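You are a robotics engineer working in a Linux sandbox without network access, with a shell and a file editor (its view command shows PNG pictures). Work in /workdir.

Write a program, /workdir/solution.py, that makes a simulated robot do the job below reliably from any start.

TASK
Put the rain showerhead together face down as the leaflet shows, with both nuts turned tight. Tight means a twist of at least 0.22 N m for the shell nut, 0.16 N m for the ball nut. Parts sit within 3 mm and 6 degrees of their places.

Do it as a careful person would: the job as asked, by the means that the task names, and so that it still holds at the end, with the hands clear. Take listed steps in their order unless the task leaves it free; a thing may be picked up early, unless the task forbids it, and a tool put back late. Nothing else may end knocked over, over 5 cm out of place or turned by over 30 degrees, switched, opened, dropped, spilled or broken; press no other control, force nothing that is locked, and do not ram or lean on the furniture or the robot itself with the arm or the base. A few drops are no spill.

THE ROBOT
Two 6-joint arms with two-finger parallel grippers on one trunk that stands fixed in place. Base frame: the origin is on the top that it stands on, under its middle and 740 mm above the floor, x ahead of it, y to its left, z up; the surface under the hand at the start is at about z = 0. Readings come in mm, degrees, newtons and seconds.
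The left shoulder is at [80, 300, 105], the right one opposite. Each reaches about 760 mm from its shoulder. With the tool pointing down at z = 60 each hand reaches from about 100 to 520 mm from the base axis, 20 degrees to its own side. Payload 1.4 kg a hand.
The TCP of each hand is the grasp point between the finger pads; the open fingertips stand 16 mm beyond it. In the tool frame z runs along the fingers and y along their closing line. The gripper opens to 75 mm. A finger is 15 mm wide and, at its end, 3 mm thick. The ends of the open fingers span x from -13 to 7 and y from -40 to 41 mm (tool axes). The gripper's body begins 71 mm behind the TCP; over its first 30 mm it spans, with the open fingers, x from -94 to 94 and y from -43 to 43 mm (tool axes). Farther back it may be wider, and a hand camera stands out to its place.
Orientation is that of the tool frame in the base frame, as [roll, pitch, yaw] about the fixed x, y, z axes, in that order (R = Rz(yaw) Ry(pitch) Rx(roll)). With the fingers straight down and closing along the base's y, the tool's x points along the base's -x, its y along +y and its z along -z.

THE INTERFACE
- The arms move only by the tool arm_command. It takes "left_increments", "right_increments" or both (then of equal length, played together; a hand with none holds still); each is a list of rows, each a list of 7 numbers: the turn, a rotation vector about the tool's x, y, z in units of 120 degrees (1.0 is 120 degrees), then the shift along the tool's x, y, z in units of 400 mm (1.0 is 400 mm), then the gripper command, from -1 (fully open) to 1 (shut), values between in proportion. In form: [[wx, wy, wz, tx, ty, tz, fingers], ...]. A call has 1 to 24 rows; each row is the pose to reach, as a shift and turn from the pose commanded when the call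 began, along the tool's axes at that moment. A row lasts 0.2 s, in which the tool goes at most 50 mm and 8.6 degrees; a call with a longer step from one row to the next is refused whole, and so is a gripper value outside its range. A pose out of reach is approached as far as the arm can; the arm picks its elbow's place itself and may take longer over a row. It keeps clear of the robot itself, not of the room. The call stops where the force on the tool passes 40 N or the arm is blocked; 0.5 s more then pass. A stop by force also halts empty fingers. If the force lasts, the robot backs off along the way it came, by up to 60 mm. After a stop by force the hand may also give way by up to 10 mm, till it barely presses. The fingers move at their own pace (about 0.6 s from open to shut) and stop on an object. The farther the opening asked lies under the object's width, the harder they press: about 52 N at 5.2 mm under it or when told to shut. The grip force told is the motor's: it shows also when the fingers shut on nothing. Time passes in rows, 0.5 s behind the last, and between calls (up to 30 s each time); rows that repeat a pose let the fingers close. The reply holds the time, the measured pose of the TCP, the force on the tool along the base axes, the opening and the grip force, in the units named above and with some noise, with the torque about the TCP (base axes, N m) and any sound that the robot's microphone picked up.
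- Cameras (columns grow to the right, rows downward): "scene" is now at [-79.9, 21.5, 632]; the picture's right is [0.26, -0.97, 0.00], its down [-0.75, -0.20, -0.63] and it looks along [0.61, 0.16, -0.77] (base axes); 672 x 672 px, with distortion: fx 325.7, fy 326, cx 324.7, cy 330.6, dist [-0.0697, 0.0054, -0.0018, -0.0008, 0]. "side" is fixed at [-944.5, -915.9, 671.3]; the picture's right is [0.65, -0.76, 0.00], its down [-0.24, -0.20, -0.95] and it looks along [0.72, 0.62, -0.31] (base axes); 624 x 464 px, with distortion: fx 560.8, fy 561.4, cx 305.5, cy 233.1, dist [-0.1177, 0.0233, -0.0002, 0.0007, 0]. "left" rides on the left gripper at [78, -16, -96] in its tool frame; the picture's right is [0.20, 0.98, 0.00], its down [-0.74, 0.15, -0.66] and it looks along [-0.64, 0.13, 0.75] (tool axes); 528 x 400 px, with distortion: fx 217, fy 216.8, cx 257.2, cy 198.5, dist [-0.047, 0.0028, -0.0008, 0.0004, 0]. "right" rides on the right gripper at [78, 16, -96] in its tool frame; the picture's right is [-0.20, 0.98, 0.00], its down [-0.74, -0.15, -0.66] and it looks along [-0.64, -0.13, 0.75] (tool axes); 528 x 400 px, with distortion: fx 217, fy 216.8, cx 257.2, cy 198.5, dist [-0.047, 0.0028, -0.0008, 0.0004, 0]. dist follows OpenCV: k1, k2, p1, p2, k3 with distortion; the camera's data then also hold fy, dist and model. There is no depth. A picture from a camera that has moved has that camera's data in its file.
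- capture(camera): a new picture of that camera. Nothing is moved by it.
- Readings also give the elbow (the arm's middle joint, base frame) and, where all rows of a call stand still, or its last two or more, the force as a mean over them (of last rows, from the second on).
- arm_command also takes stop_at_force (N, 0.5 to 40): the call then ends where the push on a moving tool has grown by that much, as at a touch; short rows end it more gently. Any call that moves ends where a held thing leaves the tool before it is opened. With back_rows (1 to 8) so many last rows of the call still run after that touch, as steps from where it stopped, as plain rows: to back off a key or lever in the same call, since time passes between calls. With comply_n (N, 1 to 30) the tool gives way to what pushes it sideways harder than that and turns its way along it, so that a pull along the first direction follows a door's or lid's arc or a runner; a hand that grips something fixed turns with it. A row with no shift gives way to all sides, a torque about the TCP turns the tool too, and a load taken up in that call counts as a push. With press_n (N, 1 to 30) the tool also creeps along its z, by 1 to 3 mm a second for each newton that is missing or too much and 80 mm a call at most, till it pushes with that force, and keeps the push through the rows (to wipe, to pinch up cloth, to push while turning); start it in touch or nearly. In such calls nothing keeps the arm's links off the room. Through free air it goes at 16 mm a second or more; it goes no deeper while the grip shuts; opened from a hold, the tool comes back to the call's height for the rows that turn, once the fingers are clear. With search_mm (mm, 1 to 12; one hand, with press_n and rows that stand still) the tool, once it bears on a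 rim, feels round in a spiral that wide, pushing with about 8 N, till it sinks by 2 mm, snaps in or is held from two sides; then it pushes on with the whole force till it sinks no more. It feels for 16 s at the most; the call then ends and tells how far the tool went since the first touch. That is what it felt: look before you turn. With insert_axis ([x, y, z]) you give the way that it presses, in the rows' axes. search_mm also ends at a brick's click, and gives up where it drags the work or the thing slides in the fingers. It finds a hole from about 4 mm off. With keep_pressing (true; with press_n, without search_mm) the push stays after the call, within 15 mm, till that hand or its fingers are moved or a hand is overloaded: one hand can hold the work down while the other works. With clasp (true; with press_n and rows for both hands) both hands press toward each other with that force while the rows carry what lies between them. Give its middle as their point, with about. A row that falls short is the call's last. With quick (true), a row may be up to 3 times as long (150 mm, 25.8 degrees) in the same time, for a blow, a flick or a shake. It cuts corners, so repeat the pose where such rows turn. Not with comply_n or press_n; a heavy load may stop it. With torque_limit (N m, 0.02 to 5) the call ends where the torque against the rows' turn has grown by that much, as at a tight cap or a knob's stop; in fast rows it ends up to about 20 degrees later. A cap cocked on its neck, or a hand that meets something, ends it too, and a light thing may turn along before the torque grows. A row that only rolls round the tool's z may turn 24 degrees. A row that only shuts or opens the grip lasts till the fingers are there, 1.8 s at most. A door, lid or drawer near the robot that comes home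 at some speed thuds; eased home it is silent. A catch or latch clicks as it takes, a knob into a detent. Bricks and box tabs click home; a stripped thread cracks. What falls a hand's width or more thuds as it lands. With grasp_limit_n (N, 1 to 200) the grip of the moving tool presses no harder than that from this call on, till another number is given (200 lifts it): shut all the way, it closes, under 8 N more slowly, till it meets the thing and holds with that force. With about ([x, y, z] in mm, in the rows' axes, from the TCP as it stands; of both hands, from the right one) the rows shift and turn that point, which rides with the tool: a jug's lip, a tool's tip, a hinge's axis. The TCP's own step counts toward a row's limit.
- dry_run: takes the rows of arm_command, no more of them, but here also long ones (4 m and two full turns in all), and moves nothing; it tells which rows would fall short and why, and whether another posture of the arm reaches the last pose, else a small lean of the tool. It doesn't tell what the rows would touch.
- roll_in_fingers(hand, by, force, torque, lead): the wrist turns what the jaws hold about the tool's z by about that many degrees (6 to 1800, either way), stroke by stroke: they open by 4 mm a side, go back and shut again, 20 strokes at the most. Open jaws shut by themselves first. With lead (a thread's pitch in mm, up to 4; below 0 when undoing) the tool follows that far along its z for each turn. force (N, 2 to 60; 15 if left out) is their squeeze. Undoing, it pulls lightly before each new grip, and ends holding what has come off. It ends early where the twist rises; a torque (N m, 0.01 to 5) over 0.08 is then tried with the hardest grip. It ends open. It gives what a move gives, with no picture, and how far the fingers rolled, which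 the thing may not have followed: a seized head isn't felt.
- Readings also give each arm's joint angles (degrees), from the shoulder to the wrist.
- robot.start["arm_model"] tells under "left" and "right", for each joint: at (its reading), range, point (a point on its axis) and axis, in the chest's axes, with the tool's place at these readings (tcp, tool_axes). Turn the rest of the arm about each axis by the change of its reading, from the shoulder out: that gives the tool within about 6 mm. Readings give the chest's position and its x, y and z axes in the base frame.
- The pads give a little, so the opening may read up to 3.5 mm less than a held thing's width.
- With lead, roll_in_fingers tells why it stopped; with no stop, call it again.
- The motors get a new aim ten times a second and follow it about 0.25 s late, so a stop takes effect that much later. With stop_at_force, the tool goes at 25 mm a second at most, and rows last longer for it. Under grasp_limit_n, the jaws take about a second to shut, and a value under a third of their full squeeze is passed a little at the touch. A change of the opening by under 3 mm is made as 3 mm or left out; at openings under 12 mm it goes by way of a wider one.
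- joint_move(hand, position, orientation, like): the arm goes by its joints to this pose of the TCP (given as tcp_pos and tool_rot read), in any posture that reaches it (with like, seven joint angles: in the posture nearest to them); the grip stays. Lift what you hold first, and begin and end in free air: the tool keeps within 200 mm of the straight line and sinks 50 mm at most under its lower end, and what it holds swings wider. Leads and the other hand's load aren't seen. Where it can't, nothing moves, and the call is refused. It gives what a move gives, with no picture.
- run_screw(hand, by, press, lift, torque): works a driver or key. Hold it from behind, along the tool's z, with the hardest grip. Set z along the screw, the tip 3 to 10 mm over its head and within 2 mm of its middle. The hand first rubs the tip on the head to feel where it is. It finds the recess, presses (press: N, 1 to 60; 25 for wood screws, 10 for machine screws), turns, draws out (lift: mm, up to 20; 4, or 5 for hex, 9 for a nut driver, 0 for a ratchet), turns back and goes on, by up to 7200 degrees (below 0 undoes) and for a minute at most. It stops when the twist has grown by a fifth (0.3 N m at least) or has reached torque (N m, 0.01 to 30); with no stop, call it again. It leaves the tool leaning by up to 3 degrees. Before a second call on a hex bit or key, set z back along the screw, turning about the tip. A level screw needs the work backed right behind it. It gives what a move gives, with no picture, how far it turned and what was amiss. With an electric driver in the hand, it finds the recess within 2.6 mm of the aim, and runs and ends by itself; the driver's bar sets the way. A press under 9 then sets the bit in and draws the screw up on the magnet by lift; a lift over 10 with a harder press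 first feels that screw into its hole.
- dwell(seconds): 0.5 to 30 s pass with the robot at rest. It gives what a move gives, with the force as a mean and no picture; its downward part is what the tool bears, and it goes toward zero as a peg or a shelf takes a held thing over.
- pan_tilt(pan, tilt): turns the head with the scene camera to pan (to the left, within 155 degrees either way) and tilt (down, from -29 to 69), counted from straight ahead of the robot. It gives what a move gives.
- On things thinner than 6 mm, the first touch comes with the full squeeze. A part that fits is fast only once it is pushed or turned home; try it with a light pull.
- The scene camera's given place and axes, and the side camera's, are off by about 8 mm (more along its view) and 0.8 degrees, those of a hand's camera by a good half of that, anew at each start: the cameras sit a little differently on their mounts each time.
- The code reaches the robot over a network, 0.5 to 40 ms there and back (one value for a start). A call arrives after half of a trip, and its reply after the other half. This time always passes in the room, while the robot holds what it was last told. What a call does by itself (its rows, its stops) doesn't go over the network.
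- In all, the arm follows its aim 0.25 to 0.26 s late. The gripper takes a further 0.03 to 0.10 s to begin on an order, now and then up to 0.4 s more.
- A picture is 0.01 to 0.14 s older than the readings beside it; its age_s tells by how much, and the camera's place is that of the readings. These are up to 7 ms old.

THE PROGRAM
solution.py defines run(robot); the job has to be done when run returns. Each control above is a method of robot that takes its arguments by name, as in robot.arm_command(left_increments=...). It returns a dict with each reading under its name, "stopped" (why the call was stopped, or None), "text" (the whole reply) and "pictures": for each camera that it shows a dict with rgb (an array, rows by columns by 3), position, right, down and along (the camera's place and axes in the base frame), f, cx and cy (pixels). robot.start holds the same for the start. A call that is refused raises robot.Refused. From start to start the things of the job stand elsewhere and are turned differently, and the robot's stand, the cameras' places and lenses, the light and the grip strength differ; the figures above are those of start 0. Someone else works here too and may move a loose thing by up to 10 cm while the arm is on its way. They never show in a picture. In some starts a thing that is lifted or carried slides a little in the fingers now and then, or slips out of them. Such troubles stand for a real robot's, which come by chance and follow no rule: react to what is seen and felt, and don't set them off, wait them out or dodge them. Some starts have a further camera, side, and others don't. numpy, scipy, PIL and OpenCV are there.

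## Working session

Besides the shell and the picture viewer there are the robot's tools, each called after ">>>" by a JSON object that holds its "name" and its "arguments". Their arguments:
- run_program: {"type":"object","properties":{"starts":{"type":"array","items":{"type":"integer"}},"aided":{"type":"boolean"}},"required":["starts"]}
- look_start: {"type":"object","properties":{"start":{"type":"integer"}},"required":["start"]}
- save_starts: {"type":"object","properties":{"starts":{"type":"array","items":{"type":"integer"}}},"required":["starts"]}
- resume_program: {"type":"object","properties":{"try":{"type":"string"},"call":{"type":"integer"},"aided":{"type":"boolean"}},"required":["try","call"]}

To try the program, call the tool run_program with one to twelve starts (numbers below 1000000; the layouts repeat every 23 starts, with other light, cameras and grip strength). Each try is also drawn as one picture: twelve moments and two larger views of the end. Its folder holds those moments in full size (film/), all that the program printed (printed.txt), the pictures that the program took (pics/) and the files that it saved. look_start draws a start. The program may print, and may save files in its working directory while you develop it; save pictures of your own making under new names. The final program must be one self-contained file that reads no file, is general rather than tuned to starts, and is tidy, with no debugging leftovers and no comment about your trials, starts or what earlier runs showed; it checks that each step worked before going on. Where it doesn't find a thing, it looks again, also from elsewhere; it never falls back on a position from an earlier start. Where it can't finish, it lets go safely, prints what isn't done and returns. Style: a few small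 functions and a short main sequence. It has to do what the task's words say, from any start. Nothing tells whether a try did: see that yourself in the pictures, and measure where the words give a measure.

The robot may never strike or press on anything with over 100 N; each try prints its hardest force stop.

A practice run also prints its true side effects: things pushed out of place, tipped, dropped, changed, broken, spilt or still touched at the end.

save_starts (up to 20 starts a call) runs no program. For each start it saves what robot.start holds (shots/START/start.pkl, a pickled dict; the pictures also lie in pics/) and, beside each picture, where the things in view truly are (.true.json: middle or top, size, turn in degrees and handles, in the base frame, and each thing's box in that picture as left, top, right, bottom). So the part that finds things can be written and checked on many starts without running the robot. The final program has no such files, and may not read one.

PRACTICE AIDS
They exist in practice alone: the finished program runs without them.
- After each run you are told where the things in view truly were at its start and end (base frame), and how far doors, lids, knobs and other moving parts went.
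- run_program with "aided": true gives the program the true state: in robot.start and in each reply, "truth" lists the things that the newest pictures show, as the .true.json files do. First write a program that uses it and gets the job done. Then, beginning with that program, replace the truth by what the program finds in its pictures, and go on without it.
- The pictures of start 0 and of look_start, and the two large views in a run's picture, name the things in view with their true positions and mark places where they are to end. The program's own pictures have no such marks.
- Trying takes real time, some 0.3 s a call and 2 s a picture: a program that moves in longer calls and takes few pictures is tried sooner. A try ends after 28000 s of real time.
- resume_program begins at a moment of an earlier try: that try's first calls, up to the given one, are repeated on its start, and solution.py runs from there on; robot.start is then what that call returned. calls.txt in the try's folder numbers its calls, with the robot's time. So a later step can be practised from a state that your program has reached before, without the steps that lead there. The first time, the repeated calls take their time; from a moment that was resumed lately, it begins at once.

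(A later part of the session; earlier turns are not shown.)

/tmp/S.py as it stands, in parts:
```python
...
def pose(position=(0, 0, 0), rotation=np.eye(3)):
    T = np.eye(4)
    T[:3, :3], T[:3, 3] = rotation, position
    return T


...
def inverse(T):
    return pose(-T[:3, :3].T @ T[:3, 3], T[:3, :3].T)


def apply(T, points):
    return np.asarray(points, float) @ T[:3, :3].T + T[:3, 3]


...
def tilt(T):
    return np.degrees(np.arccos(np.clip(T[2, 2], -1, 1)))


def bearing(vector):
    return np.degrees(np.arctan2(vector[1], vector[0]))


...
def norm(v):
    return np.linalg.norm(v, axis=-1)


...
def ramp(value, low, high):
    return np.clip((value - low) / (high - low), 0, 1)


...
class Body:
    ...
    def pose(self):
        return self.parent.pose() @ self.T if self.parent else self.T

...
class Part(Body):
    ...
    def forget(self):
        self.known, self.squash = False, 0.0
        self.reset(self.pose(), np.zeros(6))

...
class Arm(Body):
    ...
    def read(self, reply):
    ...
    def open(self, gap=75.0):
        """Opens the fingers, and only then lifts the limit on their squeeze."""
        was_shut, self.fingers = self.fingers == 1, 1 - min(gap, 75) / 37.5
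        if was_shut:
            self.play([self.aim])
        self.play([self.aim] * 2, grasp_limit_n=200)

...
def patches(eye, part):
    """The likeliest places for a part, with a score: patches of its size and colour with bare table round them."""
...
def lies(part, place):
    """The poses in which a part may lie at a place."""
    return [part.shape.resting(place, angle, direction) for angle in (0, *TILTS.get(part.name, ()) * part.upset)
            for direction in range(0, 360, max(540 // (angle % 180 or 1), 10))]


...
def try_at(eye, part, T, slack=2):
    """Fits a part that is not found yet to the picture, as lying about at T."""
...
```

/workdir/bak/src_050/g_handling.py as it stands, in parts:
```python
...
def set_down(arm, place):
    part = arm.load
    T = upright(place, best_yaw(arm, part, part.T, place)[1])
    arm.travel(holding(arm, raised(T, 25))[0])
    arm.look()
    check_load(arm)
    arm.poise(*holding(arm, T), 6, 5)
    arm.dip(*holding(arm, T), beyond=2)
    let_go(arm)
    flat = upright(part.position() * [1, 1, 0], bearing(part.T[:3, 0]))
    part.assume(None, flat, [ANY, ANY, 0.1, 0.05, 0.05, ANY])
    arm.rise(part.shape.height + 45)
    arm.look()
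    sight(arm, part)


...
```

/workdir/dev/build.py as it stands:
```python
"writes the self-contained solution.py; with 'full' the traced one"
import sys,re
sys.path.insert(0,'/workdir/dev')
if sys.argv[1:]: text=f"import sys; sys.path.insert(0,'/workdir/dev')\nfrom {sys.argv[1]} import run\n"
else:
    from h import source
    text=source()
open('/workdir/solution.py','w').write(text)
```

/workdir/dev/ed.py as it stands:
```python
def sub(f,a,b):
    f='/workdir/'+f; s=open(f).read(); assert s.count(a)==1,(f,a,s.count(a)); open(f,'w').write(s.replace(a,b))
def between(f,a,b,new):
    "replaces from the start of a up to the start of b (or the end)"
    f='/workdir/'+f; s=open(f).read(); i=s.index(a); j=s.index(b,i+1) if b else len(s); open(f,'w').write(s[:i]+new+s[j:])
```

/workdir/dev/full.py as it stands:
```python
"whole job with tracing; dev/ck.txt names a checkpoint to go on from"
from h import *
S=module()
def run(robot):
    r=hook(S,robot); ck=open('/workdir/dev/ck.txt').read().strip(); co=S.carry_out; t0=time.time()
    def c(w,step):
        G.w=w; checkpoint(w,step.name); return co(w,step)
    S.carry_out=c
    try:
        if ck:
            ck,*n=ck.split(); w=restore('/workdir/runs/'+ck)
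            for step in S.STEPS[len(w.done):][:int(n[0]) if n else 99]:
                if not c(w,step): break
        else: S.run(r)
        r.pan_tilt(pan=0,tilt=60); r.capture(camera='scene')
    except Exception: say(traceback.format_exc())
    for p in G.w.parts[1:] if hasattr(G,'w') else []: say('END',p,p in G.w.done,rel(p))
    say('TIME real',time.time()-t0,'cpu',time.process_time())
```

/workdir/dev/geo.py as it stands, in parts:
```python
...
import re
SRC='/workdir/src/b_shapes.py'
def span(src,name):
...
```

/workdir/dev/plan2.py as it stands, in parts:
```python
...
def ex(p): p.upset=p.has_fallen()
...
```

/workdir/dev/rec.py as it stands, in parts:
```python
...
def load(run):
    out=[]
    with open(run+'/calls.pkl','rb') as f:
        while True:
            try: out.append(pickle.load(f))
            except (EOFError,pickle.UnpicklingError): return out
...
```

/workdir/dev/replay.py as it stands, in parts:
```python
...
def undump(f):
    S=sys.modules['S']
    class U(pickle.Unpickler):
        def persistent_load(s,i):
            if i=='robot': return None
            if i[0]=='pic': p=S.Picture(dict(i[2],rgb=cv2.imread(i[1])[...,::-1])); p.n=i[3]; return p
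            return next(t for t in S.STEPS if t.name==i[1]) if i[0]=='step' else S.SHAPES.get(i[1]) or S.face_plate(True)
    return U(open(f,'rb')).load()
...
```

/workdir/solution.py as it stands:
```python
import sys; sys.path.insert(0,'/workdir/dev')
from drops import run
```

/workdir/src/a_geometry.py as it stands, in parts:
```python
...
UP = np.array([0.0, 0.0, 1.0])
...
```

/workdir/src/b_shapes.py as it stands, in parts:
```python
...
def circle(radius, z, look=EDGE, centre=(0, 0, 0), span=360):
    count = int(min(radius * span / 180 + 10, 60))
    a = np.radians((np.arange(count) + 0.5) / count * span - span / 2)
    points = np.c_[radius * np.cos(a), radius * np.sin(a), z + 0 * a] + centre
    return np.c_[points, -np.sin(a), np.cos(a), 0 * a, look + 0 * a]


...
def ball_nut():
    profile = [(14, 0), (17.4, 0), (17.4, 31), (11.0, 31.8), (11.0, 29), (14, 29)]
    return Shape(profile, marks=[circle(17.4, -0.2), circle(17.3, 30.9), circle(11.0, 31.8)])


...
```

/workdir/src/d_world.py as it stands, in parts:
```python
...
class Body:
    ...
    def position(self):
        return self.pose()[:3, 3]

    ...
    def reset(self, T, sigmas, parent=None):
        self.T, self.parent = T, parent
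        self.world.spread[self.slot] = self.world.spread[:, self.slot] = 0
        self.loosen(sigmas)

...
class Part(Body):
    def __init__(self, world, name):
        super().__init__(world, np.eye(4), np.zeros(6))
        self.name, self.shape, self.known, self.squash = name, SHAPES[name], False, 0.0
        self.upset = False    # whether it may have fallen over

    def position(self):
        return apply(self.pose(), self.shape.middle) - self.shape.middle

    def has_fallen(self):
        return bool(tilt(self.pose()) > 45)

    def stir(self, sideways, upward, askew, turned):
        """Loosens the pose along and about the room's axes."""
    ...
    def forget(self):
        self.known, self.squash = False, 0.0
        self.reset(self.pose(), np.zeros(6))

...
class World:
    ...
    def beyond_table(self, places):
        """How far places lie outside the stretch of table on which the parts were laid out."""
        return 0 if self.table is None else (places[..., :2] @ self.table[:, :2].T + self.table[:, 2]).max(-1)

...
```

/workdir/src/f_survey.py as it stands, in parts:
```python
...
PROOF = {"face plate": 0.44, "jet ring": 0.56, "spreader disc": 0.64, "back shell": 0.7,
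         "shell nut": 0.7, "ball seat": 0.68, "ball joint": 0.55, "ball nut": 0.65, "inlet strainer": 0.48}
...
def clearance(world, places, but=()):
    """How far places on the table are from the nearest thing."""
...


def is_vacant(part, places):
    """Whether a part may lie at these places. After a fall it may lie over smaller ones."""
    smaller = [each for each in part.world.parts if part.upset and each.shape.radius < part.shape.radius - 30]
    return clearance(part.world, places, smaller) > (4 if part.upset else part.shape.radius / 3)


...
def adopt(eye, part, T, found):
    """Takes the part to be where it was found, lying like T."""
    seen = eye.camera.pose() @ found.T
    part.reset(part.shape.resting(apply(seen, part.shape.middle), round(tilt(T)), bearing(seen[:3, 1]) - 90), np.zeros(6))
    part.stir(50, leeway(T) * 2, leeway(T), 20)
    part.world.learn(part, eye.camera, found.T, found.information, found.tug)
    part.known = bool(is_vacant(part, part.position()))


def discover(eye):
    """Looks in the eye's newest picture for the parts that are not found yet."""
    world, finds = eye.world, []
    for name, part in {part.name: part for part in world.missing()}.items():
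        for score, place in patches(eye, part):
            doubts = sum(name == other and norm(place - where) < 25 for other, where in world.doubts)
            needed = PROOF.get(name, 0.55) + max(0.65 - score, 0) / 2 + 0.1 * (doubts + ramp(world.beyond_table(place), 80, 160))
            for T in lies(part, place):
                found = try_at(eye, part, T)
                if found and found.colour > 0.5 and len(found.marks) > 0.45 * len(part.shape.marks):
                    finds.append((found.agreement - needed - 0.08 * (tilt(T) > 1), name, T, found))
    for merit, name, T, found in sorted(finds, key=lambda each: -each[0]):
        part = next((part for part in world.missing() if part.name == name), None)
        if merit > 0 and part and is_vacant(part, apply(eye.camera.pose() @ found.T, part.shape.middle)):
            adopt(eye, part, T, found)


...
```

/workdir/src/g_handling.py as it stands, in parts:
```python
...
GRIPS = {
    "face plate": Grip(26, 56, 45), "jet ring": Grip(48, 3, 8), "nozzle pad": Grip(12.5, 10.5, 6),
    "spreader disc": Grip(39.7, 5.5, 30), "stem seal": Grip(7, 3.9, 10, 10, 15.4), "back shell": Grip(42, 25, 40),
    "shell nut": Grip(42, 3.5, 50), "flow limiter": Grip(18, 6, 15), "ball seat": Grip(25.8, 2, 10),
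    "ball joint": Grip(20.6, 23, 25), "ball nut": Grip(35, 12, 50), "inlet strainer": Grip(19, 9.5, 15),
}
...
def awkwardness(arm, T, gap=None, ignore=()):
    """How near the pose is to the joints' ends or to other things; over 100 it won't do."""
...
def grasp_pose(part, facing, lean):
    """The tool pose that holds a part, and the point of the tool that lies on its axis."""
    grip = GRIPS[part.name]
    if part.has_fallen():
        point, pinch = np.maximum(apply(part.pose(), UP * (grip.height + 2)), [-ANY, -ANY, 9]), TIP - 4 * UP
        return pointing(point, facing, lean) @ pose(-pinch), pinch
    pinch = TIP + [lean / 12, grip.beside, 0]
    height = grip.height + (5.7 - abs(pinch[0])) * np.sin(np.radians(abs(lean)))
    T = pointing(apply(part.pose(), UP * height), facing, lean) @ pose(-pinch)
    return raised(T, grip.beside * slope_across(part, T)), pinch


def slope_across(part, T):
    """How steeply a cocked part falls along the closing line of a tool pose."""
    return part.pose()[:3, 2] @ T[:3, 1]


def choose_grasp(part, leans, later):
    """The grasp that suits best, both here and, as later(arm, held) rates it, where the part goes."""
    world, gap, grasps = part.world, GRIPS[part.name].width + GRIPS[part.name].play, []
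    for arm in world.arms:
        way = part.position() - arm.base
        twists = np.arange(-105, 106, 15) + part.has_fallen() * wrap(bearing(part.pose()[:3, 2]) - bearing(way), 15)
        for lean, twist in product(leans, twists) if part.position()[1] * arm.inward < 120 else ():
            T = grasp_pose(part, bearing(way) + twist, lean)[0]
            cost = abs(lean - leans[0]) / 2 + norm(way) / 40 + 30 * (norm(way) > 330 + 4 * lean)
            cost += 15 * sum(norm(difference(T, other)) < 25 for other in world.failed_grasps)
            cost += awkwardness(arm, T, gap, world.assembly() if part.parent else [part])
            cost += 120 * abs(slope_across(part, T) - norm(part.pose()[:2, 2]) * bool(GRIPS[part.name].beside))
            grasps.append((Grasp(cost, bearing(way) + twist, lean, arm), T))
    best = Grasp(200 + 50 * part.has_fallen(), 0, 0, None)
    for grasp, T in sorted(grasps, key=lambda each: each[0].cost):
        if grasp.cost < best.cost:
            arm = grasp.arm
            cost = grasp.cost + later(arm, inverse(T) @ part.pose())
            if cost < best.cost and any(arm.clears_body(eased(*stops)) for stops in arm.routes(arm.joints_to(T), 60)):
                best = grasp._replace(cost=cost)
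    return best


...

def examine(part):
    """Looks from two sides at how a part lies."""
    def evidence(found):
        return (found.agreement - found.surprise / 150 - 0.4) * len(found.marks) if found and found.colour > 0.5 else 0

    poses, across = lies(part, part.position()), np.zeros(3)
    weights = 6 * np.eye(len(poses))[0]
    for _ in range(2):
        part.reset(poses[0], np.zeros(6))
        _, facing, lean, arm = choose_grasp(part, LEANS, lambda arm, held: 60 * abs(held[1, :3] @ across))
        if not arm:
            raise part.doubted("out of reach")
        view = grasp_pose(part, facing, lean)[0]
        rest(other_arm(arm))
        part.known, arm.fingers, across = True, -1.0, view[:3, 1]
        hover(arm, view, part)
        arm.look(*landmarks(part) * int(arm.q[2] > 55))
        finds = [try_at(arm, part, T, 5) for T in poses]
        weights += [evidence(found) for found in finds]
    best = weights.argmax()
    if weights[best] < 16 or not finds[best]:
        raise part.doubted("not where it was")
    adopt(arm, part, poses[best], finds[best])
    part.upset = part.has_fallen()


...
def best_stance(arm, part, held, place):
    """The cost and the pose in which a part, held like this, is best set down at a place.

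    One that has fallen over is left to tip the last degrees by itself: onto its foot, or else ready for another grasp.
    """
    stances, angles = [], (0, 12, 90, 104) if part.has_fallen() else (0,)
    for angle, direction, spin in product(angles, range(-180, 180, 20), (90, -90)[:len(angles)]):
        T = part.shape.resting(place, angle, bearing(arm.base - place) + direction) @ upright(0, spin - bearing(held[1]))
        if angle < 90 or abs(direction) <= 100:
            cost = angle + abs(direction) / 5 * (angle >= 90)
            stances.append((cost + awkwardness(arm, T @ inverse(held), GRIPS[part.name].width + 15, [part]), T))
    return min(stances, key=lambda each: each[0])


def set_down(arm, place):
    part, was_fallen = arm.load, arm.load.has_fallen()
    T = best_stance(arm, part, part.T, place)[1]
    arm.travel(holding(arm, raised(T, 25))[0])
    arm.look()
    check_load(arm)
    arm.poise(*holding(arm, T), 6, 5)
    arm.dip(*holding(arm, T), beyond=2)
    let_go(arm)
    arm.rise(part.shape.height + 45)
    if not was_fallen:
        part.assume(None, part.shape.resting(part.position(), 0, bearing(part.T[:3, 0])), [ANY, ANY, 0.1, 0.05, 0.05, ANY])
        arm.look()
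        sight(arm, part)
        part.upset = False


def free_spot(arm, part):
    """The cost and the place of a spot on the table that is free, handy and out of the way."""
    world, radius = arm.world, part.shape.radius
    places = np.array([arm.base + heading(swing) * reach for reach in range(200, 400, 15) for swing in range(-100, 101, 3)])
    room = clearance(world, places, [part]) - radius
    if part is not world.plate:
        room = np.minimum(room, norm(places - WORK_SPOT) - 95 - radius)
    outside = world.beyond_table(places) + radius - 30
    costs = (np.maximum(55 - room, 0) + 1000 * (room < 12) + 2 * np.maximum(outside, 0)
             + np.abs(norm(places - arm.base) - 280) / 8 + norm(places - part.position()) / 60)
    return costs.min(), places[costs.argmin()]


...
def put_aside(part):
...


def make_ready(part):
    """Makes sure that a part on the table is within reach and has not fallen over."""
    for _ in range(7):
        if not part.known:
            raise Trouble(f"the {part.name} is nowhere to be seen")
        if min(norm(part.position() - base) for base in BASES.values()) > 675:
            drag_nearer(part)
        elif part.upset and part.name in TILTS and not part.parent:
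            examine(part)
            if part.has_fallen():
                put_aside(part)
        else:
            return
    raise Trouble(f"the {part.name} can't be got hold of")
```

```bash
cd /workdir/dev && cat replay.py see.py | head -90; cat > ex2.py <<'E'
"examine dumps: fits about the old place and about the patch"
from replay import *
import see
S=see.S
ev=lambda f:(f.agreement-f.surprise/150-.4)*len(f.marks) if f and f.colour>.5 else 0
fs=sorted(glob.glob('/workdir/dumps/examine_051_start*'))
for f in fs[int(sys.argv[1])::2]:
    (arm,part,poses),truth=undump(f); place=S.apply(poses[0],part.shape.middle)*[1,1,0]; part.forget()
    t=[t for t in truth if t['name']==part.name]; 
    if not t: continue
    t=t[0]; out=f'{f[-15:-4]} {part.name[:12]:12s} true t{t["tilt"]:3.0f} y{t["yaw"]:4.0f} err {np.round(place-t["centre"])[:2]}'
    near=[(s,p) for s,p in S.patches(arm,part) if S.norm(p-place)<45]
    for pl in [place]+[p for s,p in near[:1]]:
        P=S.lies(part,pl); F=[S.try_at(arm,part,T,5) for T in P]; b=max(range(len(F)),key=lambda i:ev(F[i]))
        d=S.bearing((arm.camera.pose()@F[b].T)[:3,2]) if F[b] else 0
        out+=f' | {np.round(pl-place)[:2]} t{S.tilt(P[b]):.0f} d{d:.0f} {ev(F[b]):.0f}'
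    print(out,flush=True)
E
(python ex2.py 0 > /tmp/e0.txt & python ex2.py 1 > /tmp/e1.txt; wait); sort /tmp/e0.txt /tmp/e1.txt | sed 's/  */ /g; s/\[ /[/g; s/\.//g' | cut -c6- | head -150
```

```text
"replays a recorded run offline with its own code; dumps the world at each call of the named functions. usage: replay.py RUN_startS fn [fn..]"
import sys; sys.path.insert(0,'/workdir/dev')
from h import *
from rec import load
class End(BaseException): pass
def frames(run):
    L=[e for e in load(run) if e['name']=='capture']; F=sorted(glob.glob(run+'/pics/*.png'),key=lambda f:int(os.path.basename(f).split('_')[0]))[-len(L):]
    return {e['n']:(f,next(iter(e['data']['reply']['pictures'].values()))) for e,f in zip(L,F)}
class Replay:
    class Refused(Exception): pass
    def __init__(r,run):
        L=load(run); r.start=L[0]['data']; r.C={e['n']:e for e in L if isinstance(e['data'],dict) and 'reply' in e['data']}; r.F=frames(run); r.n=0; r.truth=None
    def __getattr__(r,name):
        def call(**k):
            r.n+=1
            if r.n>max(r.C): raise End
            if r.n not in r.C: raise r.Refused('replayed')
            e=r.C[r.n]
            if e['name']!=name: print('diverged',r.n,name,e['name']); raise End
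            rep=dict(e['data']['reply']); r.truth=rep.get('truth') or r.truth
            if name=='capture': rep['pictures']={k['camera']:dict(r.F[r.n][1],rgb=cv2.imread(r.F[r.n][0])[...,::-1],n=r.n)}
            return rep
        return call
def dump(S,r,run,tag,args):
    class P(pickle.Pickler):
        def persistent_id(s,o):
            if o is r: return 'robot'
            if isinstance(o,S.Picture): return ('pic',*r.F[o.n],o.n)
            if isinstance(o,S.Shape): return ('shape',next((k for k,v in S.SHAPES.items() if v is o),'covered'))
            if isinstance(o,S.Step): return ('step',o.name)
    P(open(f'/workdir/dumps/{tag}_{os.path.basename(run)}_{r.n:04d}.pkl','wb')).dump((args,r.truth))
def undump(f):
    S=sys.modules['S']
    class U(pickle.Unpickler):
        def persistent_load(s,i):
            if i=='robot': return None
            if i[0]=='pic': p=S.Picture(dict(i[2],rgb=cv2.imread(i[1])[...,::-1])); p.n=i[3]; return p
            return next(t for t in S.STEPS if t.name==i[1]) if i[0]=='step' else S.SHAPES.get(i[1]) or S.face_plate(True)
    return U(open(f,'rb')).load()
if __name__=='__main__':
    os.makedirs('/workdir/dumps',exist_ok=True); run='/workdir/runs/'+sys.argv[1]; S=module(open(run+'/S.py').read()); r=Replay(run); S.print=lambda *a:0
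    init=S.Picture.__init__
    def pi(s,d): init(s,d); s.n=d['n']
    S.Picture.__init__=pi
    for name in sys.argv[2:]:
        def w(*a,fn=getattr(S,name),name=name):
            if any(os.environ.get('ONLY','') in getattr(getattr(k,'load',None) or k,'name','') for k in a):
                dump(S,r,run,name,a)
                if os.environ.get('FIRST'): raise End
            return fn(*a)
        setattr(S,name,w)
    try: S.run(r)
    except End: pass
    print(sys.argv[1],r.n,'of',max(r.C))
"usage: see.py RUN n[:name] ... -> m1.png ; overlays of the fits in the pictures of these calls"
import sys; sys.path.insert(0,'/workdir/dev')
from h import *
from rec import load,pics
from plot import grid
S=module()
def crop(pic,fits,focus,size=400,pad=1.3,flip=True,dots=True):
    if focus:
        px=np.vstack([pic.marks(f[2],f[3])[0] for f in focus]); c=(px.min(0)+px.max(0))/2; z=size/(np.ptp(px,axis=0).max()*pad+10)
    else: c=pic.size/2; z=size/pic.size.max()
    s=-z if flip else z
    M=np.array([[s,0,size/2-s*c[0]],[0,s,size/2-s*c[1]]])
    im=cv2.warpAffine((255*np.clip(pic.rgb[...,::-1]/255,0,1)**.7).astype(np.uint8),M,(size,size),flags=cv2.INTER_CUBIC)
    for f in fits if dots else []:
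        for u in pic.marks(f[2],f[3])[0]@M[:,:2].T+M[:,2]: cv2.circle(im,tuple(np.int32(u*16)),14,(0,255,0) if f[1] else (0,0,255),-1,cv2.LINE_AA,4)
    return im
if __name__=='__main__':
    run=sys.argv[1]; run=run if '/' in run else sorted(glob.glob(f'/workdir/runs/*{run}' if '_' in run else f'/workdir/runs/*_start{run}'))[-1]
    opt=dict(a.split('=') for a in sys.argv[2:] if '=' in a); A=[(a+':').split(':')[:2] for a in sys.argv[2:] if '=' not in a]; N={int(a) for a,_ in A}
    P={p['n']:p for p in pics(run,lambda n,t,c:n in N)}; F={}
    for e in load(run):
        if e['name']=='seen': F.setdefault(e['n'],[]).extend(e['data'])
    ims=[]
    for n,name in A:
        p=P[int(n)]; fits=F.get(int(n),[]); pic=S.Picture(p['pic'])
        im=crop(pic,fits,[f for f in fits if name!='all' and name in f[0]],int(opt.get('size',400)),float(opt.get('pad',1.3)),p['cam']!='scene',int(opt.get('dots',1)))
        cv2.putText(im,f"{n} {p['cam']}",(3,15),0,.5,(0,255,255)); ims.append(im)
    cv2.imwrite('/workdir/m1.png',grid(ims,min(len(ims),int(opt.get('n',4)))))
1_0151 ball joint true t 95 y 114 err [-7 4] | [0 0] t95 d107 24 | [10 -7] t95 d105 33
1_0153 ball joint true t 95 y 114 err [-7 4] | [0 0] t95 d104 31 | [10 -7] t95 d104 34
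1_0172 ball joint true t 0 y-115 err [1 10] | [0 0] t0 d-110 44 | [8 -8] t0 d-130 44
1_0174 ball joint true t 0 y-115 err [1 10] | [0 0] t0 d-99 47 | [-4 -14] t0 d-111 44
1_0202 inlet strain true t 66 y -82 err [-1 6] | [0 0] t66 d16 46 | [-3 5] t66 d16 45
1_0204 inlet strain true t 66 y -82 err [-1 6] | [0 0] t66 d15 43 | [-3 5] t66 d15 42
1_0234 inlet strain true t 66 y 144 err [-5 2] | [0 0] t66 d-113 37 | [3 5] t66 d-113 38
1_0236 inlet strain true t 66 y 144 err [-5 2] | [0 0] t66 d-116 43 | [-0 5] t66 d-115 44
1_0256 inlet strain true t 0 y 54 err [-3 7] | [0 0] t0 d-118 44 | [-3 -4] t0 d-107 43
1_0258 inlet strain true t 0 y 54 err [-3 7] | [0 0] t0 d103 43 | [-3 2] t0 d100 42
1_0293 flow limiter true t 0 y 10 err [5 3] | [0 0] t0 d-156 34 | [3 4] t0 d-155 35
1_0295 flow limiter true t 0 y 10 err [5 3] | [0 0] t0 d172 37 | [3 4] t0 d178 37
1_0511 spreader dis true t 0 y-109 err [-2 4] | [0 0] t0 d137 182 | [-1 1] t0 d136 173
1_0513 spreader dis true t 0 y-109 err [-2 4] | [0 0] t0 d86 184 | [2 1] t0 d65 167
2_0127 ball joint true t 95 y 171 err [-0 -1] | [0 0] t95 d74 19 | [-3 -12] t95 d74 21
2_0133 ball joint true t 95 y 171 err [-0 -1] | [0 0] t95 d76 19 | [-3 -9] t95 d64 19
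2_0207 ball joint true t 0 y 27 err [3 -1] | [0 0] t0 d-135 31 | [3 -11] t0 d-167 28
2_0225 ball joint true t 0 y 27 err [3 -1] | [0 0] t0 d-23 35
2_0264 inlet strain true t180 y 109 err [2 -2] | [0 0] t180 d-27 40 | [-18 5] t180 d-26 35
2_0266 inlet strain true t180 y 109 err [2 -2] | [0 0] t180 d-24 26 | [-0 17] t180 d9 22
2_0289 inlet strain true t 66 y 22 err [-3 7] | [0 0] t66 d128 35 | [5 -7] t66 d126 35
2_0291 inlet strain true t 66 y 22 err [-3 7] | [0 0] t66 d128 39 | [5 -7] t66 d128 40
2_0310 inlet strain true t 0 y -21 err [-0 5] | [0 0] t0 d158 44 | [-1 -6] t0 d162 44
2_0312 inlet strain true t 0 y -21 err [-0 5] | [0 0] t0 d-159 40 | [2 -3] t0 d-167 40
2_0347 flow limiter true t 0 y 3 err [1 -2] | [0 0] t0 d118 42 | [0 -1] t0 d120 42
2_0358 flow limiter true t 0 y 3 err [1 -2] | [0 0] t0 d-165 45 | [0 2] t0 d-164 45
2_0470 spreader dis true t 14 y -81 err [2 -0] | [0 0] t9 d-134 166 | [9 8] t18 d-134 124
2_0472 spreader dis true t 14 y -81 err [2 -0] | [0 0] t9 d-134 157 | [12 38] t9 d51 -18
4_0164 ball joint true t 95 y -77 err [8 12] | [0 0] t95 d-90 -2 | [-16 -13] t95 d0 11
4_0166 ball joint true t 95 y -77 err [8 12] | [0 0] t95 d-0 -2 | [-16 -16] t95 d-1 4
4_0245 ball joint true t 95 y -77 err [97 116] | [0 0] t95 d1 -11 | [-18 -12] t95 d-98 3
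4_0248 ball joint true t 95 y -77 err [97 116] | [0 0] t95 d122 -4 | [-30 -27] t95 d161 -4
4_0380 ball joint true t 95 y -77 err [2 -8] | [0 0] t95 d1 13 | [-10 4] t95 d1 10
4_0382 ball joint true t 95 y -77 err [2 -8] | [0 0] t95 d-16 7 | [-10 1] t95 d-3 6
4_0404 ball joint true t 95 y 137 err [6 -3] | [0 0] t95 d92 16 | [-7 -7] t95 d92 18
4_0406 ball joint true t 95 y 137 err [6 -3] | [0 0] t95 d89 11 | [-4 -7] t95 d89 10
4_0425 ball joint true t 95 y 137 err [1 -4] | [0 0] t95 d91 14 | [-2 -9] t95 d92 14
4_0427 ball joint true t 95 y 137 err [1 -4] | [0 0] t95 d86 14 | [1 -9] t95 d88 11
4_0457 inlet strain true t 90 y 50 err [3 -6] | [0 0] t90 d139 17 | [2 -1] t90 d138 12
4_0459 inlet strain true t 90 y 50 err [3 -6] | [0 0] t90 d137 15 | [-1 2] t90 d136 17
4_0474 inlet strain true t 90 y 50 err [3 -5] | [0 0] t90 d139 18 | [2 -2] t90 d139 17
4_0476 inlet strain true t 90 y 50 err [3 -5] | [0 0] t90 d136 18 | [-1 1] t90 d135 18
4_0577 inlet strain true t 90 y 50 err [5 -7] | [0 0] t90 d138 18 | [0 -3] t90 d138 18
4_0579 inlet strain true t 90 y 50 err [5 -7] | [0 0] t90 d136 14 | [-3 -0] t90 d136 16
4_0597 inlet strain true t 90 y 57 err [2 -6] | [0 0] t90 d147 18 | [2 -2] t90 d145 18
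4_0599 inlet strain true t 90 y 57 err [2 -6] | [0 0] t90 d145 20 | [-1 1] t90 d145 19
4_0618 inlet strain true t 0 y 104 err [-1 -10] | [0 0] t0 d144 35 | [1 6] t0 d157 37
4_0620 inlet strain true t 0 y 104 err [-1 -10] | [0 0] t0 d-59 37 | [1 0] t0 d-60 37
4_0651 flow limiter true t 0 y 21 err [-0 -4] | [0 0] t0 d-133 44 | [0 2] t0 d-133 44
4_0653 flow limiter true t 0 y 21 err [-0 -4] | [0 0] t0 d156 39 | [0 -1] t0 d165 40
4_0754 spreader dis true t 11 y -87 err [3 -7] | [0 0] t9 d111 144 | [25 -30] t18 d2 -24
4_0756 spreader dis true t 11 y -87 err [3 -7] | [0 0] t9 d111 145 | [-2 -12] t9 d111 97
5_0146 ball joint true t 95 y -21 err [-5 -11] | [0 0] t95 d-28 19 | [-6 16] t95 d-28 20
5_0148 ball joint true t 95 y -21 err [-5 -11] | [0 0] t95 d-30 32 | [-3 13] t95 d-30 32
5_0170 ball joint true t 94 y -47 err [-5 3] | [0 0] t95 d-132 20 | [8 6] t95 d-132 20
5_0172 ball joint true t 94 y -47 err [-5 3] | [0 0] t95 d-131 15 | [8 0] t95 d-131 15
5_0193 ball joint true t 95 y 174 err [1 -9] | [0 0] t95 d91 24 | [-4 1] t95 d91 25
5_0195 ball joint true t 95 y 174 err [1 -9] | [0 0] t95 d90 19 | [-4 1] t95 d90 19
5_0216 ball joint true t 0 y 12 err [-4 -3] | [0 0] t0 d5 31 | [11 2] t0 d24 31
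5_0218 ball joint true t 0 y 12 err [-4 -3] | [0 0] t0 d108 38 | [5 2] t0 d104 38
5_0245 inlet strain true t 66 y -41 err [-0 0] | [0 0] t66 d105 41 | [-1 -0] t66 d105 41
5_0247 inlet strain true t 66 y -41 err [-0 0] | [0 0] t66 d104 40 | [-1 -0] t66 d104 40
5_0267 inlet strain true t 0 y 78 err [-3 -3] | [0 0] t0 d-174 43 | [0 1] t0 d-174 43
5_0269 inlet strain true t 0 y 78 err [-3 -3] | [0 0] t0 d138 43 | [0 7] t0 d142 43
5_0302 flow limiter true t180 y -82 err [-1 0] | [0 0] t180 d-166 28 | [-1 -1] t180 d-166 28
5_0333 flow limiter true t180 y -82 err [-1 0] | [0 0] t180 d-97 25 | [2 -4] t180 d-97 25
5_0370 flow limiter true t 90 y -49 err [-10 -2] | [0 0] t90 d-138 40 | [13 3] t90 d-138 42
5_0380 flow limiter true t 90 y -49 err [-10 -2] | [0 0] t90 d-142 36 | [13 -3] t90 d-142 36
5_0413 flow limiter true t 90 y -52 err [0 0] | [0 0] t90 d-141 36 | [2 1] t90 d-143 36
5_0423 flow limiter true t 90 y -52 err [0 0] | [0 0] t90 d40 32 | [2 -2] t90 d40 32
5_0456 flow limiter true t 90 y -52 err [1 0] | [0 0] t90 d-144 36 | [2 1] t90 d-142 36
5_0466 flow limiter true t 90 y -52 err [1 0] | [0 0] t90 d-148 32 | [-1 -2] t90 d35 33
5_0499 flow limiter true t 90 y -52 err [0 -0] | [0 0] t90 d-142 39 | [2 1] t90 d-142 40
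5_0509 flow limiter true t 90 y -52 err [0 -0] | [0 0] t90 d-147 26 | [-1 1] t90 d-147 26
5_0542 flow limiter true t 90 y -52 err [0 -0] | [0 0] t90 d-142 40 | [-1 0] t90 d-143 37
5_0552 flow limiter true t 90 y -52 err [0 -0] | [0 0] t90 d-147 33 | [2 -3] t90 d-147 31
5_0587 flow limiter true t 90 y -52 err [-1 -0] | [0 0] t90 d-142 39 | [1 0] t90 d-143 41
5_0597 flow limiter true t 90 y -52 err [-1 -0] | [0 0] t90 d-149 32 | [1 0] t90 d-149 32
5_0636 flow limiter true t 90 y -52 err [0 0] | [0 0] t90 d-142 34 | [-1 -0] t90 d-140 33
5_0646 flow limiter true t 90 y -52 err [0 0] | [0 0] t90 d40 35 | [-1 -0] t90 d40 29
5_0669 flow limiter true t 90 y-152 err [-0 1] | [0 0] t90 d-64 43 | [1 2] t90 d-63 42
5_0679 flow limiter true t 90 y-152 err [-0 1] | [0 0] t90 d117 37 | [1 -1] t90 d118 35
5_0703 flow limiter true t 90 y -52 err [-1 0] | [0 0] t90 d-142 38 | [1 -0] t90 d-142 38
5_0713 flow limiter true t 90 y -52 err [-1 0] | [0 0] t90 d-146 34 | [1 -3] t90 d-146 33
5_0746 flow limiter true t 90 y -51 err [-0 -1] | [0 0] t90 d-142 38 | [-1 -0] t90 d-142 38
5_0756 flow limiter true t 90 y -51 err [-0 -1] | [0 0] t90 d40 31 | [-1 -0] t90 d40 29
5_0789 flow limiter true t 90 y -52 err [-0 -1] | [0 0] t90 d-142 36 | [-1 -0] t90 d-142 36
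5_0799 flow limiter true t 90 y -52 err [-0 -1] | [0 0] t90 d-146 30 | [-1 -0] t90 d-146 30
5_0833 flow limiter true t 90 y -51 err [0 0] | [0 0] t90 d-141 36 | [-0 1] t90 d-140 33
5_0843 flow limiter true t 90 y -51 err [0 0] | [0 0] t90 d-146 32 | [-0 -2] t90 d-146 33
5_0878 flow limiter true t 90 y -52 err [0 -1] | [0 0] t90 d-141 38 | [-1 0] t90 d-142 40
5_0888 flow limiter true t 90 y -52 err [0 -1] | [0 0] t90 d-147 32 | [-1 0] t90 d-147 31
5_0927 flow limiter true t 90 y -52 err [5 -6] | [0 0] t90 d-142 40 | [-2 8] t90 d-142 41
5_0937 flow limiter true t 90 y -52 err [5 -6] | [0 0] t90 d-147 28 | [-5 5] t90 d-147 28
5_0971 flow limiter true t 90 y -49 err [-1 0] | [0 0] t90 d-139 42 | [2 1] t90 d-139 41
5_0981 flow limiter true t 90 y -49 err [-1 0] | [0 0] t90 d38 27 | [-1 1] t90 d38 27
5_1014 flow limiter true t 90 y -49 err [-0 -1] | [0 0] t90 d-139 35 | [-1 1] t90 d-139 34
5_1024 flow limiter true t 90 y -49 err [-0 -1] | [0 0] t90 d42 30 | [-1 1] t90 d46 27
5_1212 ball nut true t 90 y 72 err [0 1] | [0 0] t90 d-27 17 | [4 -1] t90 d-27 19
5_1234 ball nut true t 90 y 155 err [2 -0] | [0 0] t90 d-115 23 | [3 -1] t90 d-114 21
5_1236 ball nut true t 90 y 155 err [2 -0] | [0 0] t90 d65 20 | [3 11] t90 d65 22
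5_1259 ball nut true t 0 y -53 err [-8 -8] | [0 0] t0 d60 41 | [22 3] t0 d61 40
5_1261 ball nut true t 0 y -53 err [-8 -8] | [0 0] t0 d-158 55 | [7 15] t0 d-156 57
5_1289 spreader dis true t 4 y 29 err [-2 -0] | [0 0] t0 d-163 121 | [8 2] t0 d-163 140
5_1291 spreader dis true t 4 y 29 err [-2 -0] | [0 0] t0 d-166 138 | [-1 -7] t0 d-165 134
8_0148 ball joint true t 95 y 96 err [2 -4] | [0 0] t95 d42 9 | [3 4] t95 d35 9
8_0150 ball joint true t 95 y 96 err [2 -4] | [0 0] t95 d-165 23 | [9 1] t95 d-166 24
8_0166 ball joint true t 95 y 96 err [2 -3] | [0 0] t95 d22 12 | [3 3] t95 d22 11
8_0168 ball joint true t 95 y 96 err [2 -3] | [0 0] t95 d-165 21 | [9 0] t95 d-165 19
8_0187 ball joint true t 0 y -11 err [1 6] | [0 0] t0 d34 40 | [13 -7] t0 d72 38
8_0189 ball joint true t 0 y -11 err [1 6] | [0 0] t0 d129 36 | [1 8] t0 d149 34
8_0216 inlet strain true t 90 y 95 err [2 1] | [0 0] t90 d-175 27 | [2 -1] t90 d-175 27
8_0229 inlet strain true t 90 y 95 err [2 1] | [0 0] t90 d-175 25 | [-1 -1] t90 d-176 24
8_0250 inlet strain true t 90 y 97 err [3 1] | [0 0] t90 d-174 20 | [1 -1] t90 d-174 21
8_0252 inlet strain true t 90 y 97 err [3 1] | [0 0] t90 d-173 19 | [-2 -1] t90 d-172 20
8_0271 inlet strain true t 0 y 47 err [-3 4] | [0 0] t0 d-171 40 | [1 -5] t0 d-167 41
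8_0273 inlet strain true t 0 y 47 err [-3 4] | [0 0] t0 d-34 30 | [7 -8] t0 d-38 30
8_0303 flow limiter true t180 y 152 err [1 -2] | [0 0] t180 d-32 19 | [-1 1] t180 d-32 19
8_0309 flow limiter true t180 y 152 err [1 -2] | [0 0] t180 d-18 23 | [2 4] t180 d-17 23
8_0332 flow limiter true t 90 y -82 err [-2 -1] | [0 0] t90 d9 17 | [5 0] t90 d10 18
8_0334 flow limiter true t 90 y -82 err [-2 -1] | [0 0] t90 d7 14 | [5 3] t90 d7 14
8_0353 flow limiter true t180 y 160 err [-4 4] | [0 0] t180 d-104 20 | [7 -6] t180 d-101 21
8_0355 flow limiter true t180 y 160 err [-4 4] | [0 0] t180 d-77 15 | [7 -3] t180 d-47 17
8_0375 flow limiter true t 90 y 99 err [-2 -6] | [0 0] t90 d10 19 | [4 5] t90 d10 20
8_0377 flow limiter true t 90 y 99 err [-2 -6] | [0 0] t90 d9 9 | [4 8] t90 d9 11
8_0397 flow limiter true t180 y 122 err [1 2] | [0 0] t180 d-91 20 | [1 -2] t180 d-86 20
8_0399 flow limiter true t180 y 122 err [1 2] | [0 0] t180 d-133 16 | [1 -2] t180 d-132 16
8_0418 flow limiter true t 90 y 99 err [-4 -0] | [0 0] t90 d9 17 | [8 0] t90 d9 17
8_0420 flow limiter true t 90 y 99 err [-4 -0] | [0 0] t90 d8 11 | [5 0] t90 d8 11
8_0438 flow limiter true t180 y 120 err [-1 2] | [0 0] t180 d-86 22 | [-2 0] t180 d-93 21
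8_0440 flow limiter true t180 y 120 err [-1 2] | [0 0] t180 d-136 15 | [1 -6] t180 d-136 14
8_0466 flow limiter true t 90 y 99 err [-4 -6] | [0 0] t90 d-168 15 | [6 6] t90 d10 16
8_0468 flow limiter true t 90 y 99 err [-4 -6] | [0 0] t90 d9 13 | [6 9] t90 d9 13
8_0487 flow limiter true t180 y 85 err [-1 0] | [0 0] t180 d-81 22 | [5 -1] t180 d-82 22
8_0489 flow limiter true t180 y 85 err [-1 0] | [0 0] t180 d-121 17 | [2 -4] t180 d-122 17
8_0508 flow limiter true t 90 y 99 err [-5 8] | [0 0] t90 d11 18 | [8 -9] t90 d10 20
8_0510 flow limiter true t 90 y 99 err [-5 8] | [0 0] t90 d10 10 | [8 -6] t90 d10 9
8_0530 flow limiter true t180 y 138 err [-4 3] | [0 0] t180 d-38 21 | [4 -2] t180 d-56 22
8_0532 flow limiter true t180 y 138 err [-4 3] | [0 0] t180 d-106 16 | [4 -5] t180 d-105 16
8_0553 flow limiter true t 90 y 100 err [-6 -1] | [0 0] t90 d10 18 | [7 1] t90 d10 19
8_0555 flow limiter true t 90 y 100 err [-6 -1] | [0 0] t90 d8 14 | [7 4] t90 d8 16
8_0574 flow limiter true t180 y 137 err [-4 4] | [0 0] t180 d-53 19 | [6 -4] t180 d-20 18
8_0576 flow limiter true t180 y 137 err [-4 4] | [0 0] t180 d-39 15 | [6 -1] t180 d-27 16
8_0592 flow limiter true t180 y 137 err [1 1] | [0 0] t180 d-126 21 | [1 -1] t180 d-125 21
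8_0594 flow limiter true t180 y 137 err [1 1] | [0 0] t180 d-118 18 | [1 2] t180 d-117 18
8_0615 flow limiter true t 90 y-100 err [-6 3] | [0 0] t90 d-9 16 | [12 -3] t90 d-9 17
8_0617 flow limiter true t 90 y-100 err [-6 3] | [0 0] t90 d171 11 | [9 0] t90 d173 14
8_0636 flow limiter true t 90 y-121 err [3 -0] | [0 0] t90 d153 16 | [0 0] t90 d153 18
8_0638 flow limiter true t 90 y-121 err [3 -0] | [0 0] t90 d-27 20 | [-3 0] t90 d-26 21
8_0656 flow limiter true t180 y-133 err [-4 5] | [0 0] t180 d-135 21 | [6 -5] t180 d-147 21
```

```bash
cd /workdir/dev && cp -r ../src ../bak/src_051 && python - <<'E'
from ed import *
sub('src/d_world.py','''        self.upset = False    # whether it may have fallen over
''','''        self.upset = self.fallen = False    # whether it may have fallen over, and whether it has
''')
sub('src/d_world.py','''    def has_fallen(self):
        return bool(tilt(self.pose()) > 45)

''','')
sub('src/d_world.py','''        self.known, self.squash = False, 0.0
        self.reset(self.pose()''','''        self.known, self.fallen, self.squash = False, False, 0.0
        self.reset(self.pose()''')
sub('src/f_survey.py','''    part.known = bool(is_vacant(part, part.position()))
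''','''    part.known, part.fallen = bool(is_vacant(part, part.position())), bool(tilt(T) > 45)
''')
sub('src/f_survey.py','''    """Whether a part may lie at these places. After a fall it may lie over smaller ones."""
    smaller = [each for each in part.world.parts if part.upset and each.shape.radius < part.shape.radius - 30]
    return clearance(part.world, places, smaller) > (4 if part.upset else part.shape.radius / 3)
''','''    """Whether a part may lie at these places. After a fall it may lie over smaller ones, or close beside a pad."""
    if not part.upset:
        return clearance(part.world, places) > part.shape.radius / 3
    others = [each for each in part.world.parts if each.shape.radius < part.shape.radius - 30 or each.shape.slab and not part.shape.slab]
    return clearance(part.world, places, others) > 4
''')
sub('src/f_survey.py','''            needed = PROOF.get(name, 0.55) + max(0.65 - score, 0) / 2 + 0.1 * (doubts + ramp(world.beyond_table(place), 80, 160))
''','''            astray = ramp(world.beyond_table(place), 80, 160)
            needed = PROOF.get(name, 0.55) + max(0.65 - score, 0) / 2 + 0.1 * (doubts + astray)
''')
sub('src/f_survey.py','0.08 * (tilt(T) > 1)','(0.08 + 0.2 * astray) * (tilt(T) > 1)')
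sub('src/b_shapes.py','''circle(11.0, 31.8)])''','''circle(11.0, 31.8)], fine=[circle(14.8, -0.2)])''')
g='src/g_handling.py'
s=open('/workdir/'+g).read().replace('has_fallen()','fallen'); open('/workdir/'+g,'w').write(s)
sub(g,'''            cost += 120 * abs(slope_across(part, T) - norm(part.pose()[:2, 2]) * bool(GRIPS[part.name].beside))
''','''            slope = slope_across(part, T) - norm(part.pose()[:2, 2]) * bool(GRIPS[part.name].beside)
            cost += abs(slope) * (1000 if part.fallen else 120)
''')
sub(g,'''def examine(part):
    """Looks from two sides at how a part lies."""''','''def examine(part, laid):
    """Looks from two sides at how a part lies; if it was laid down, its axis will point about the same way."""''')
sub(g,'''    weights = 6 * np.eye(len(poses))[0]
    for _ in range(2):
        part.reset(poses[0], np.zeros(6))
''','''    weights = np.array([6 * (T is poses[0]) + 15 * T[:2, 2] @ laid[:2] for T in poses])
    for _ in range(2):
        part.forget()
        part.reset(poses[0], np.zeros(6))
''')
sub(g,'''    for _ in range(7):
        if not part.known:''','''    laid = UP
    for _ in range(7):
        if not part.known:''')
sub(g,'''            examine(part)
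            if part.fallen:
                put_aside(part)
''','''            examine(part, laid)
            if part.fallen:
                put_aside(part)
                laid = part.pose()[:3, 2]
''')
sub(g,'''            cost = angle + abs(direction) / 5 * (angle >= 90)
            stances.append((cost + awkwardness(arm, T @ inverse(held), GRIPS[part.name].width + 15, [part]), T))
''','''            cost = awkwardness(arm, T @ inverse(held), GRIPS[part.name].width + 15, [part])
            stances.append((cost + 100 * (part.fallen and cost > 100) + angle + abs(direction) / 5 * (angle >= 90), T))
''')
sub(g,'(0, 12, 90, 104) if part.fallen','(0, 12, 90, 104) if part.fallen')
sub(g,'''    part, was_fallen = arm.load, arm.load.fallen
''','''    part = arm.load
''')
sub(g,'if not was_fallen:','if not part.fallen:')
sub(g,'''    costs = (np.maximum(55 - room, 0) + 1000 * (room < 12) + 2 * np.maximum(outside, 0)
             + np.abs(norm(places - arm.base) - 280) / 8 + norm(places - part.position()) / 60)
''','''    ample, unhandy = (95, np.abs(reaches - 330) / 3) if part.fallen else (55, np.abs(reaches - 280) / 8)
    costs = np.maximum(ample - room, 0) + 1000 * (room < 12) + 2 * np.maximum(outside, 0) + unhandy + norm(places - part.position()) / 60
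''')
sub(g,'''    room = clearance(world, places, [part]) - radius
''','''    room, reaches = clearance(world, places, [part]) - radius, norm(places - arm.base)
''')
E
cat plan2.py; grep -n "weights\[best\]" ../src/g_handling.py
```

```text
"offline: standing up fallen parts"
import sys; sys.path.insert(0,'/workdir/dev')
from h import *
S=module(); globals().update({k:v for k,v in vars(S).items() if k[0]!='_'})
r=types.SimpleNamespace(start=pickle.load(open(f'/workdir/shots/1/start.pkl','rb'))); w=World(); w.arms=[Arm(w,r,h) for h in BASES]
w.plate.known=True; w.plate.reset(upright(WORK_SPOT),[1]*6); w.table=ConvexHull([[60,300],[60,-300],[550,-300],[550,400],[300,600]]).equations
def pk(part,g):
    g.arm.load=part; part.held=inverse(grasp_pose(part,g.facing,g.lean)[0])@part.pose(); out.append(f'{g.arm.hand[0].upper()}{g.lean}/{wrap(g.facing-bearing(part.position()-g.arm.base)):.0f}:{g.cost:.0f}'); return g.arm
def sd(arm,place):
    p=arm.load; arm.load=None; T=S.best_stance(arm,p,p.held,place)[1]; H=T@inverse(p.held); p.reset(T,[1]*6); out[-1]+=f'>{np.degrees(np.arcsin(-H[2,0])):.0f}'
    if tilt(T)>45: p.reset(p.shape.resting(place,TILTS[p.name][0],bearing(T[:3,2])),[1]*6)
S.pick=pk; S.set_down=sd; S.Arm.clears_body=lambda s,T:True
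def ex(p): p.upset=p.has_fallen()
S.examine=ex
for name,a in (('flow limiter',90),('flow limiter',180),('ball joint',95),('ball nut',90),('inlet strainer',66),('inlet strainer',180)):
  p=next(p for p in w.parts if p.name==name)
  for at in ([330,130,0],[480,20,0],[200,-220,0]):
    out=[]
    for d in range(0,360,60) if a<180 else [0]:
        p.known=p.upset=True; p.reset(p.shape.resting(np.array(at),a,d),[1]*6)
        try: make_ready(p)
        except Trouble as e: out.append('!')
        out.append('|')
    print(name,a,at[:2],*out)
  p.known=False
125:    if weights[best] < 16 or not finds[best]:
```

```bash
cd /workdir/dev && python - <<'E'
from ed import *
sub('src/g_handling.py','15 * T[:2, 2] @ laid[:2] for T in poses','15 * (T[:2, 2] @ laid[:2] - norm(laid[:2])) for T in poses')
sub('dev/plan2.py','def ex(p): p.upset=p.has_fallen()','def ex(p,laid): p.upset=p.fallen=bool(tilt(p.pose())>45)')
E
(python fake.py 14 & python fake.py 21 0.01; wait) 2>&1 | tail -30 | cut -c1-200
```

```text
14 done 16  882  728 TIME real 30.03 cpu 29.85
fell back shell 18 77 [563. 325. 131.]
back shell: the back shell is not in the hand
21 done 16  978  808 TIME real 32.85 cpu 32.98
```

```bash
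cd /workdir/dev && (python plan2.py > /tmp/p2.txt & (python fake.py 3 0.03; python fake.py 7 0.03) > /tmp/f.txt 2>&1; wait); cut -c1-260 /tmp/p2.txt; cut -c1-160 /tmp/f.txt | tail -40
```

```text
flow limiter 90 [330, 130] L15/32:134>15 L42/-80:68>-36 | L42/-88:69>-36 | L42/-28:58>-36 | L42/32:59>-36 | L42/92:101>-36 | L15/-28:134>15 L42/-80:68>-36 |
flow limiter 90 [480, 20] L15/34:178>15 L42/-80:68>-36 | L15/-86:167>15 L42/0:50>-36 | L47/-26:84>-31 | L47/34:86>-31 | R42/23:94>-36 | L15/-26:177>15 L42/-80:68>-36 |
flow limiter 90 [200, -220] R-36/-30:53>42 | R-36/30:53>42 | R-36/90:59>42 | R42/-30:63>-36 | R-10/30:114>-10 R42/0:50>-36 | R-36/-90:59>42 |
flow limiter 180 [330, 130] L42/2:156>-34 L42/80:90>-36 |
flow limiter 180 [480, 20] L47/4:180>-29 L42/-60:65>-36 |
flow limiter 180 [200, -220] R42/-30:167>-34 R42/-80:90>-36 |
ball joint 95 [330, 130] L15/32:135>20 L42/-80:66>-41 | L42/-88:67>-41 | L42/-28:56>-41 | L42/32:57>-41 | L42/92:96>-41 | L15/-28:135>20 L42/-80:66>-41 |
ball joint 95 [480, 20] L15/34:180>20 L42/-80:66>-41 | L15/-86:170>10 L42/0:48>-41 | L47/-26:79>-36 | L47/34:93>-36 | R42/23:92>-41 | L15/-26:179>20 L42/-80:66>-41 |
ball joint 95 [200, -220] R-36/-30:49>47 | R-36/30:49>47 | R-36/90:56>47 | R42/-30:66>-41 | R-10/30:114>-15 R42/0:48>-41 | R-36/-90:56>47 |
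ball nut 90 [330, 130] L15/32:134>15 L42/-80:65>-36 | L42/-88:67>-36 | L42/-28:55>-36 | L42/32:56>-36 | L42/92:82>-36 | L15/-28:134>15 L42/-80:65>-36 |
ball nut 90 [480, 20] L15/34:178>15 L42/-80:65>-36 | R25/23:179>25 R42/80:65>-36 | L47/-26:63>-31 | L47/34:70>-31 | R42/23:91>-36 | L47/-26:170>47 L-36/-80:89>42 |
ball nut 90 [200, -220] R-36/-30:49>42 | R-36/30:49>42 | R-36/90:56>42 | R42/-30:67>-36 | R-10/30:114>-10 R42/0:47>-36 | R-36/-90:56>42 |
inlet strainer 66 [330, 130] L-20/32:68>46 | L35/-88:49>-31 | L35/-28:38>-31 | L35/32:39>-31 | L25/92:50>-29 | L-20/-28:68>46 |
inlet strainer 66 [480, 20] L25/34:174>1 L35/-80:48>-31 | L-10/94:99>44 | L47/-26:63>-19 | L47/34:68>-19 | R35/23:75>-31 | L15/-26:173>-9 L35/60:44>-31 |
inlet strainer 66 [200, -220] R-30/-30:34>36 | R-30/30:34>36 | R-30/90:40>36 | R25/-30:40>-29 | R-10/30:114>14 R35/0:31>-31 | R-30/-90:40>36 |
inlet strainer 180 [330, 130] L42/2:156>-34 L35/80:47>-31 |
inlet strainer 180 [480, 20] L47/4:180>-29 L35/-60:45>-31 |
inlet strainer 180 [200, -220] R42/-30:167>-34 R35/-80:47>-31 |
jet ring: the nozzle pad is not in the hand
jet ring: the jet ring is not in the hand
nozzle pad: the nozzle pad is not in the hand
nozzle pad: the nozzle pad is not in the hand
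fell spreader disc 18 135 [366. 455.  86.]
spreader disc: the spreader disc is not in the hand
shell nut: the shell nut is not in the hand
fell flow limiter 180 -136 [ 306. -146.   74.]
flow limiter: the flow limiter is not in the hand
laid flow limiter 126 [ 361. -154.    8.]
laid flow limiter -154 [ 364. -155.    7.]
3 done 16 1052  893 TIME real 43.49 cpu 43.41
nozzle pad: the nozzle pad is not in the hand
stem seal: the stem seal is not in the hand
stem seal: the stem seal is not in the hand
stem seal: the stem seal is not at its place
stem seal: the stem seal is nowhere to be seen
stem seal: the stem seal is nowhere to be seen
stem seal: the stem seal is nowhere to be seen
stem seal: the stem seal is nowhere to be seen
stem seal: the stem seal is nowhere to be seen
stem seal: the stem seal is nowhere to be seen
Not fitted: stem seal, back shell, shell nut, flow limiter, ball seat, ball joint, ball nut, inlet strainer
7 done 8 1476 1199 TIME real 40.22 cpu 40.10
```

```bash
cd /workdir && grep -n "stem seal" /tmp/fake/7/trace.txt | head -5 | cut -c1-200; sed -n 1,200p dev/fake.py | grep -n "drop\|fell" | cut -c1-260; cat dev/ck.txt; python dev/build.py full; cat solution.py
```

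```text
14:  14   10  FOUND stem seal: est [581.  211.    3.8] tilt 0.0 true [581 211   4] y-73 t0
458: 504  393 CHECKPOINT 504 stem seal
477: 527  411 !fit Trouble('the stem seal is not in the hand')
483: 539  418  FOUND stem seal: est [439.8 239.4   3.8] tilt 0.0 true [440 239   4] y-73 t0
502: 557  434 !fit Trouble('the stem seal is not in the hand')
1:"offline smoke test: ideal robot, truth-based matches. usage: fake.py START [drop probability]"
24:    def drop(r,h):
30:            if c[2]>50 and A[1:]: p.T=sh.resting(c,rng.choice(A[1:]),rng.random()*360); print('fell',p.name,round(tilt(p.T)),round(bearing(p.T[:3,2])),c.round())
40:                if r.held[h] and (g>r.gap[h] or rng.random()<P and norm(d[:3])>10 and norm((T-r.P[0].T)[:2,3])>130): r.drop(h)
import sys; sys.path.insert(0,'/workdir/dev')
from full import run
```

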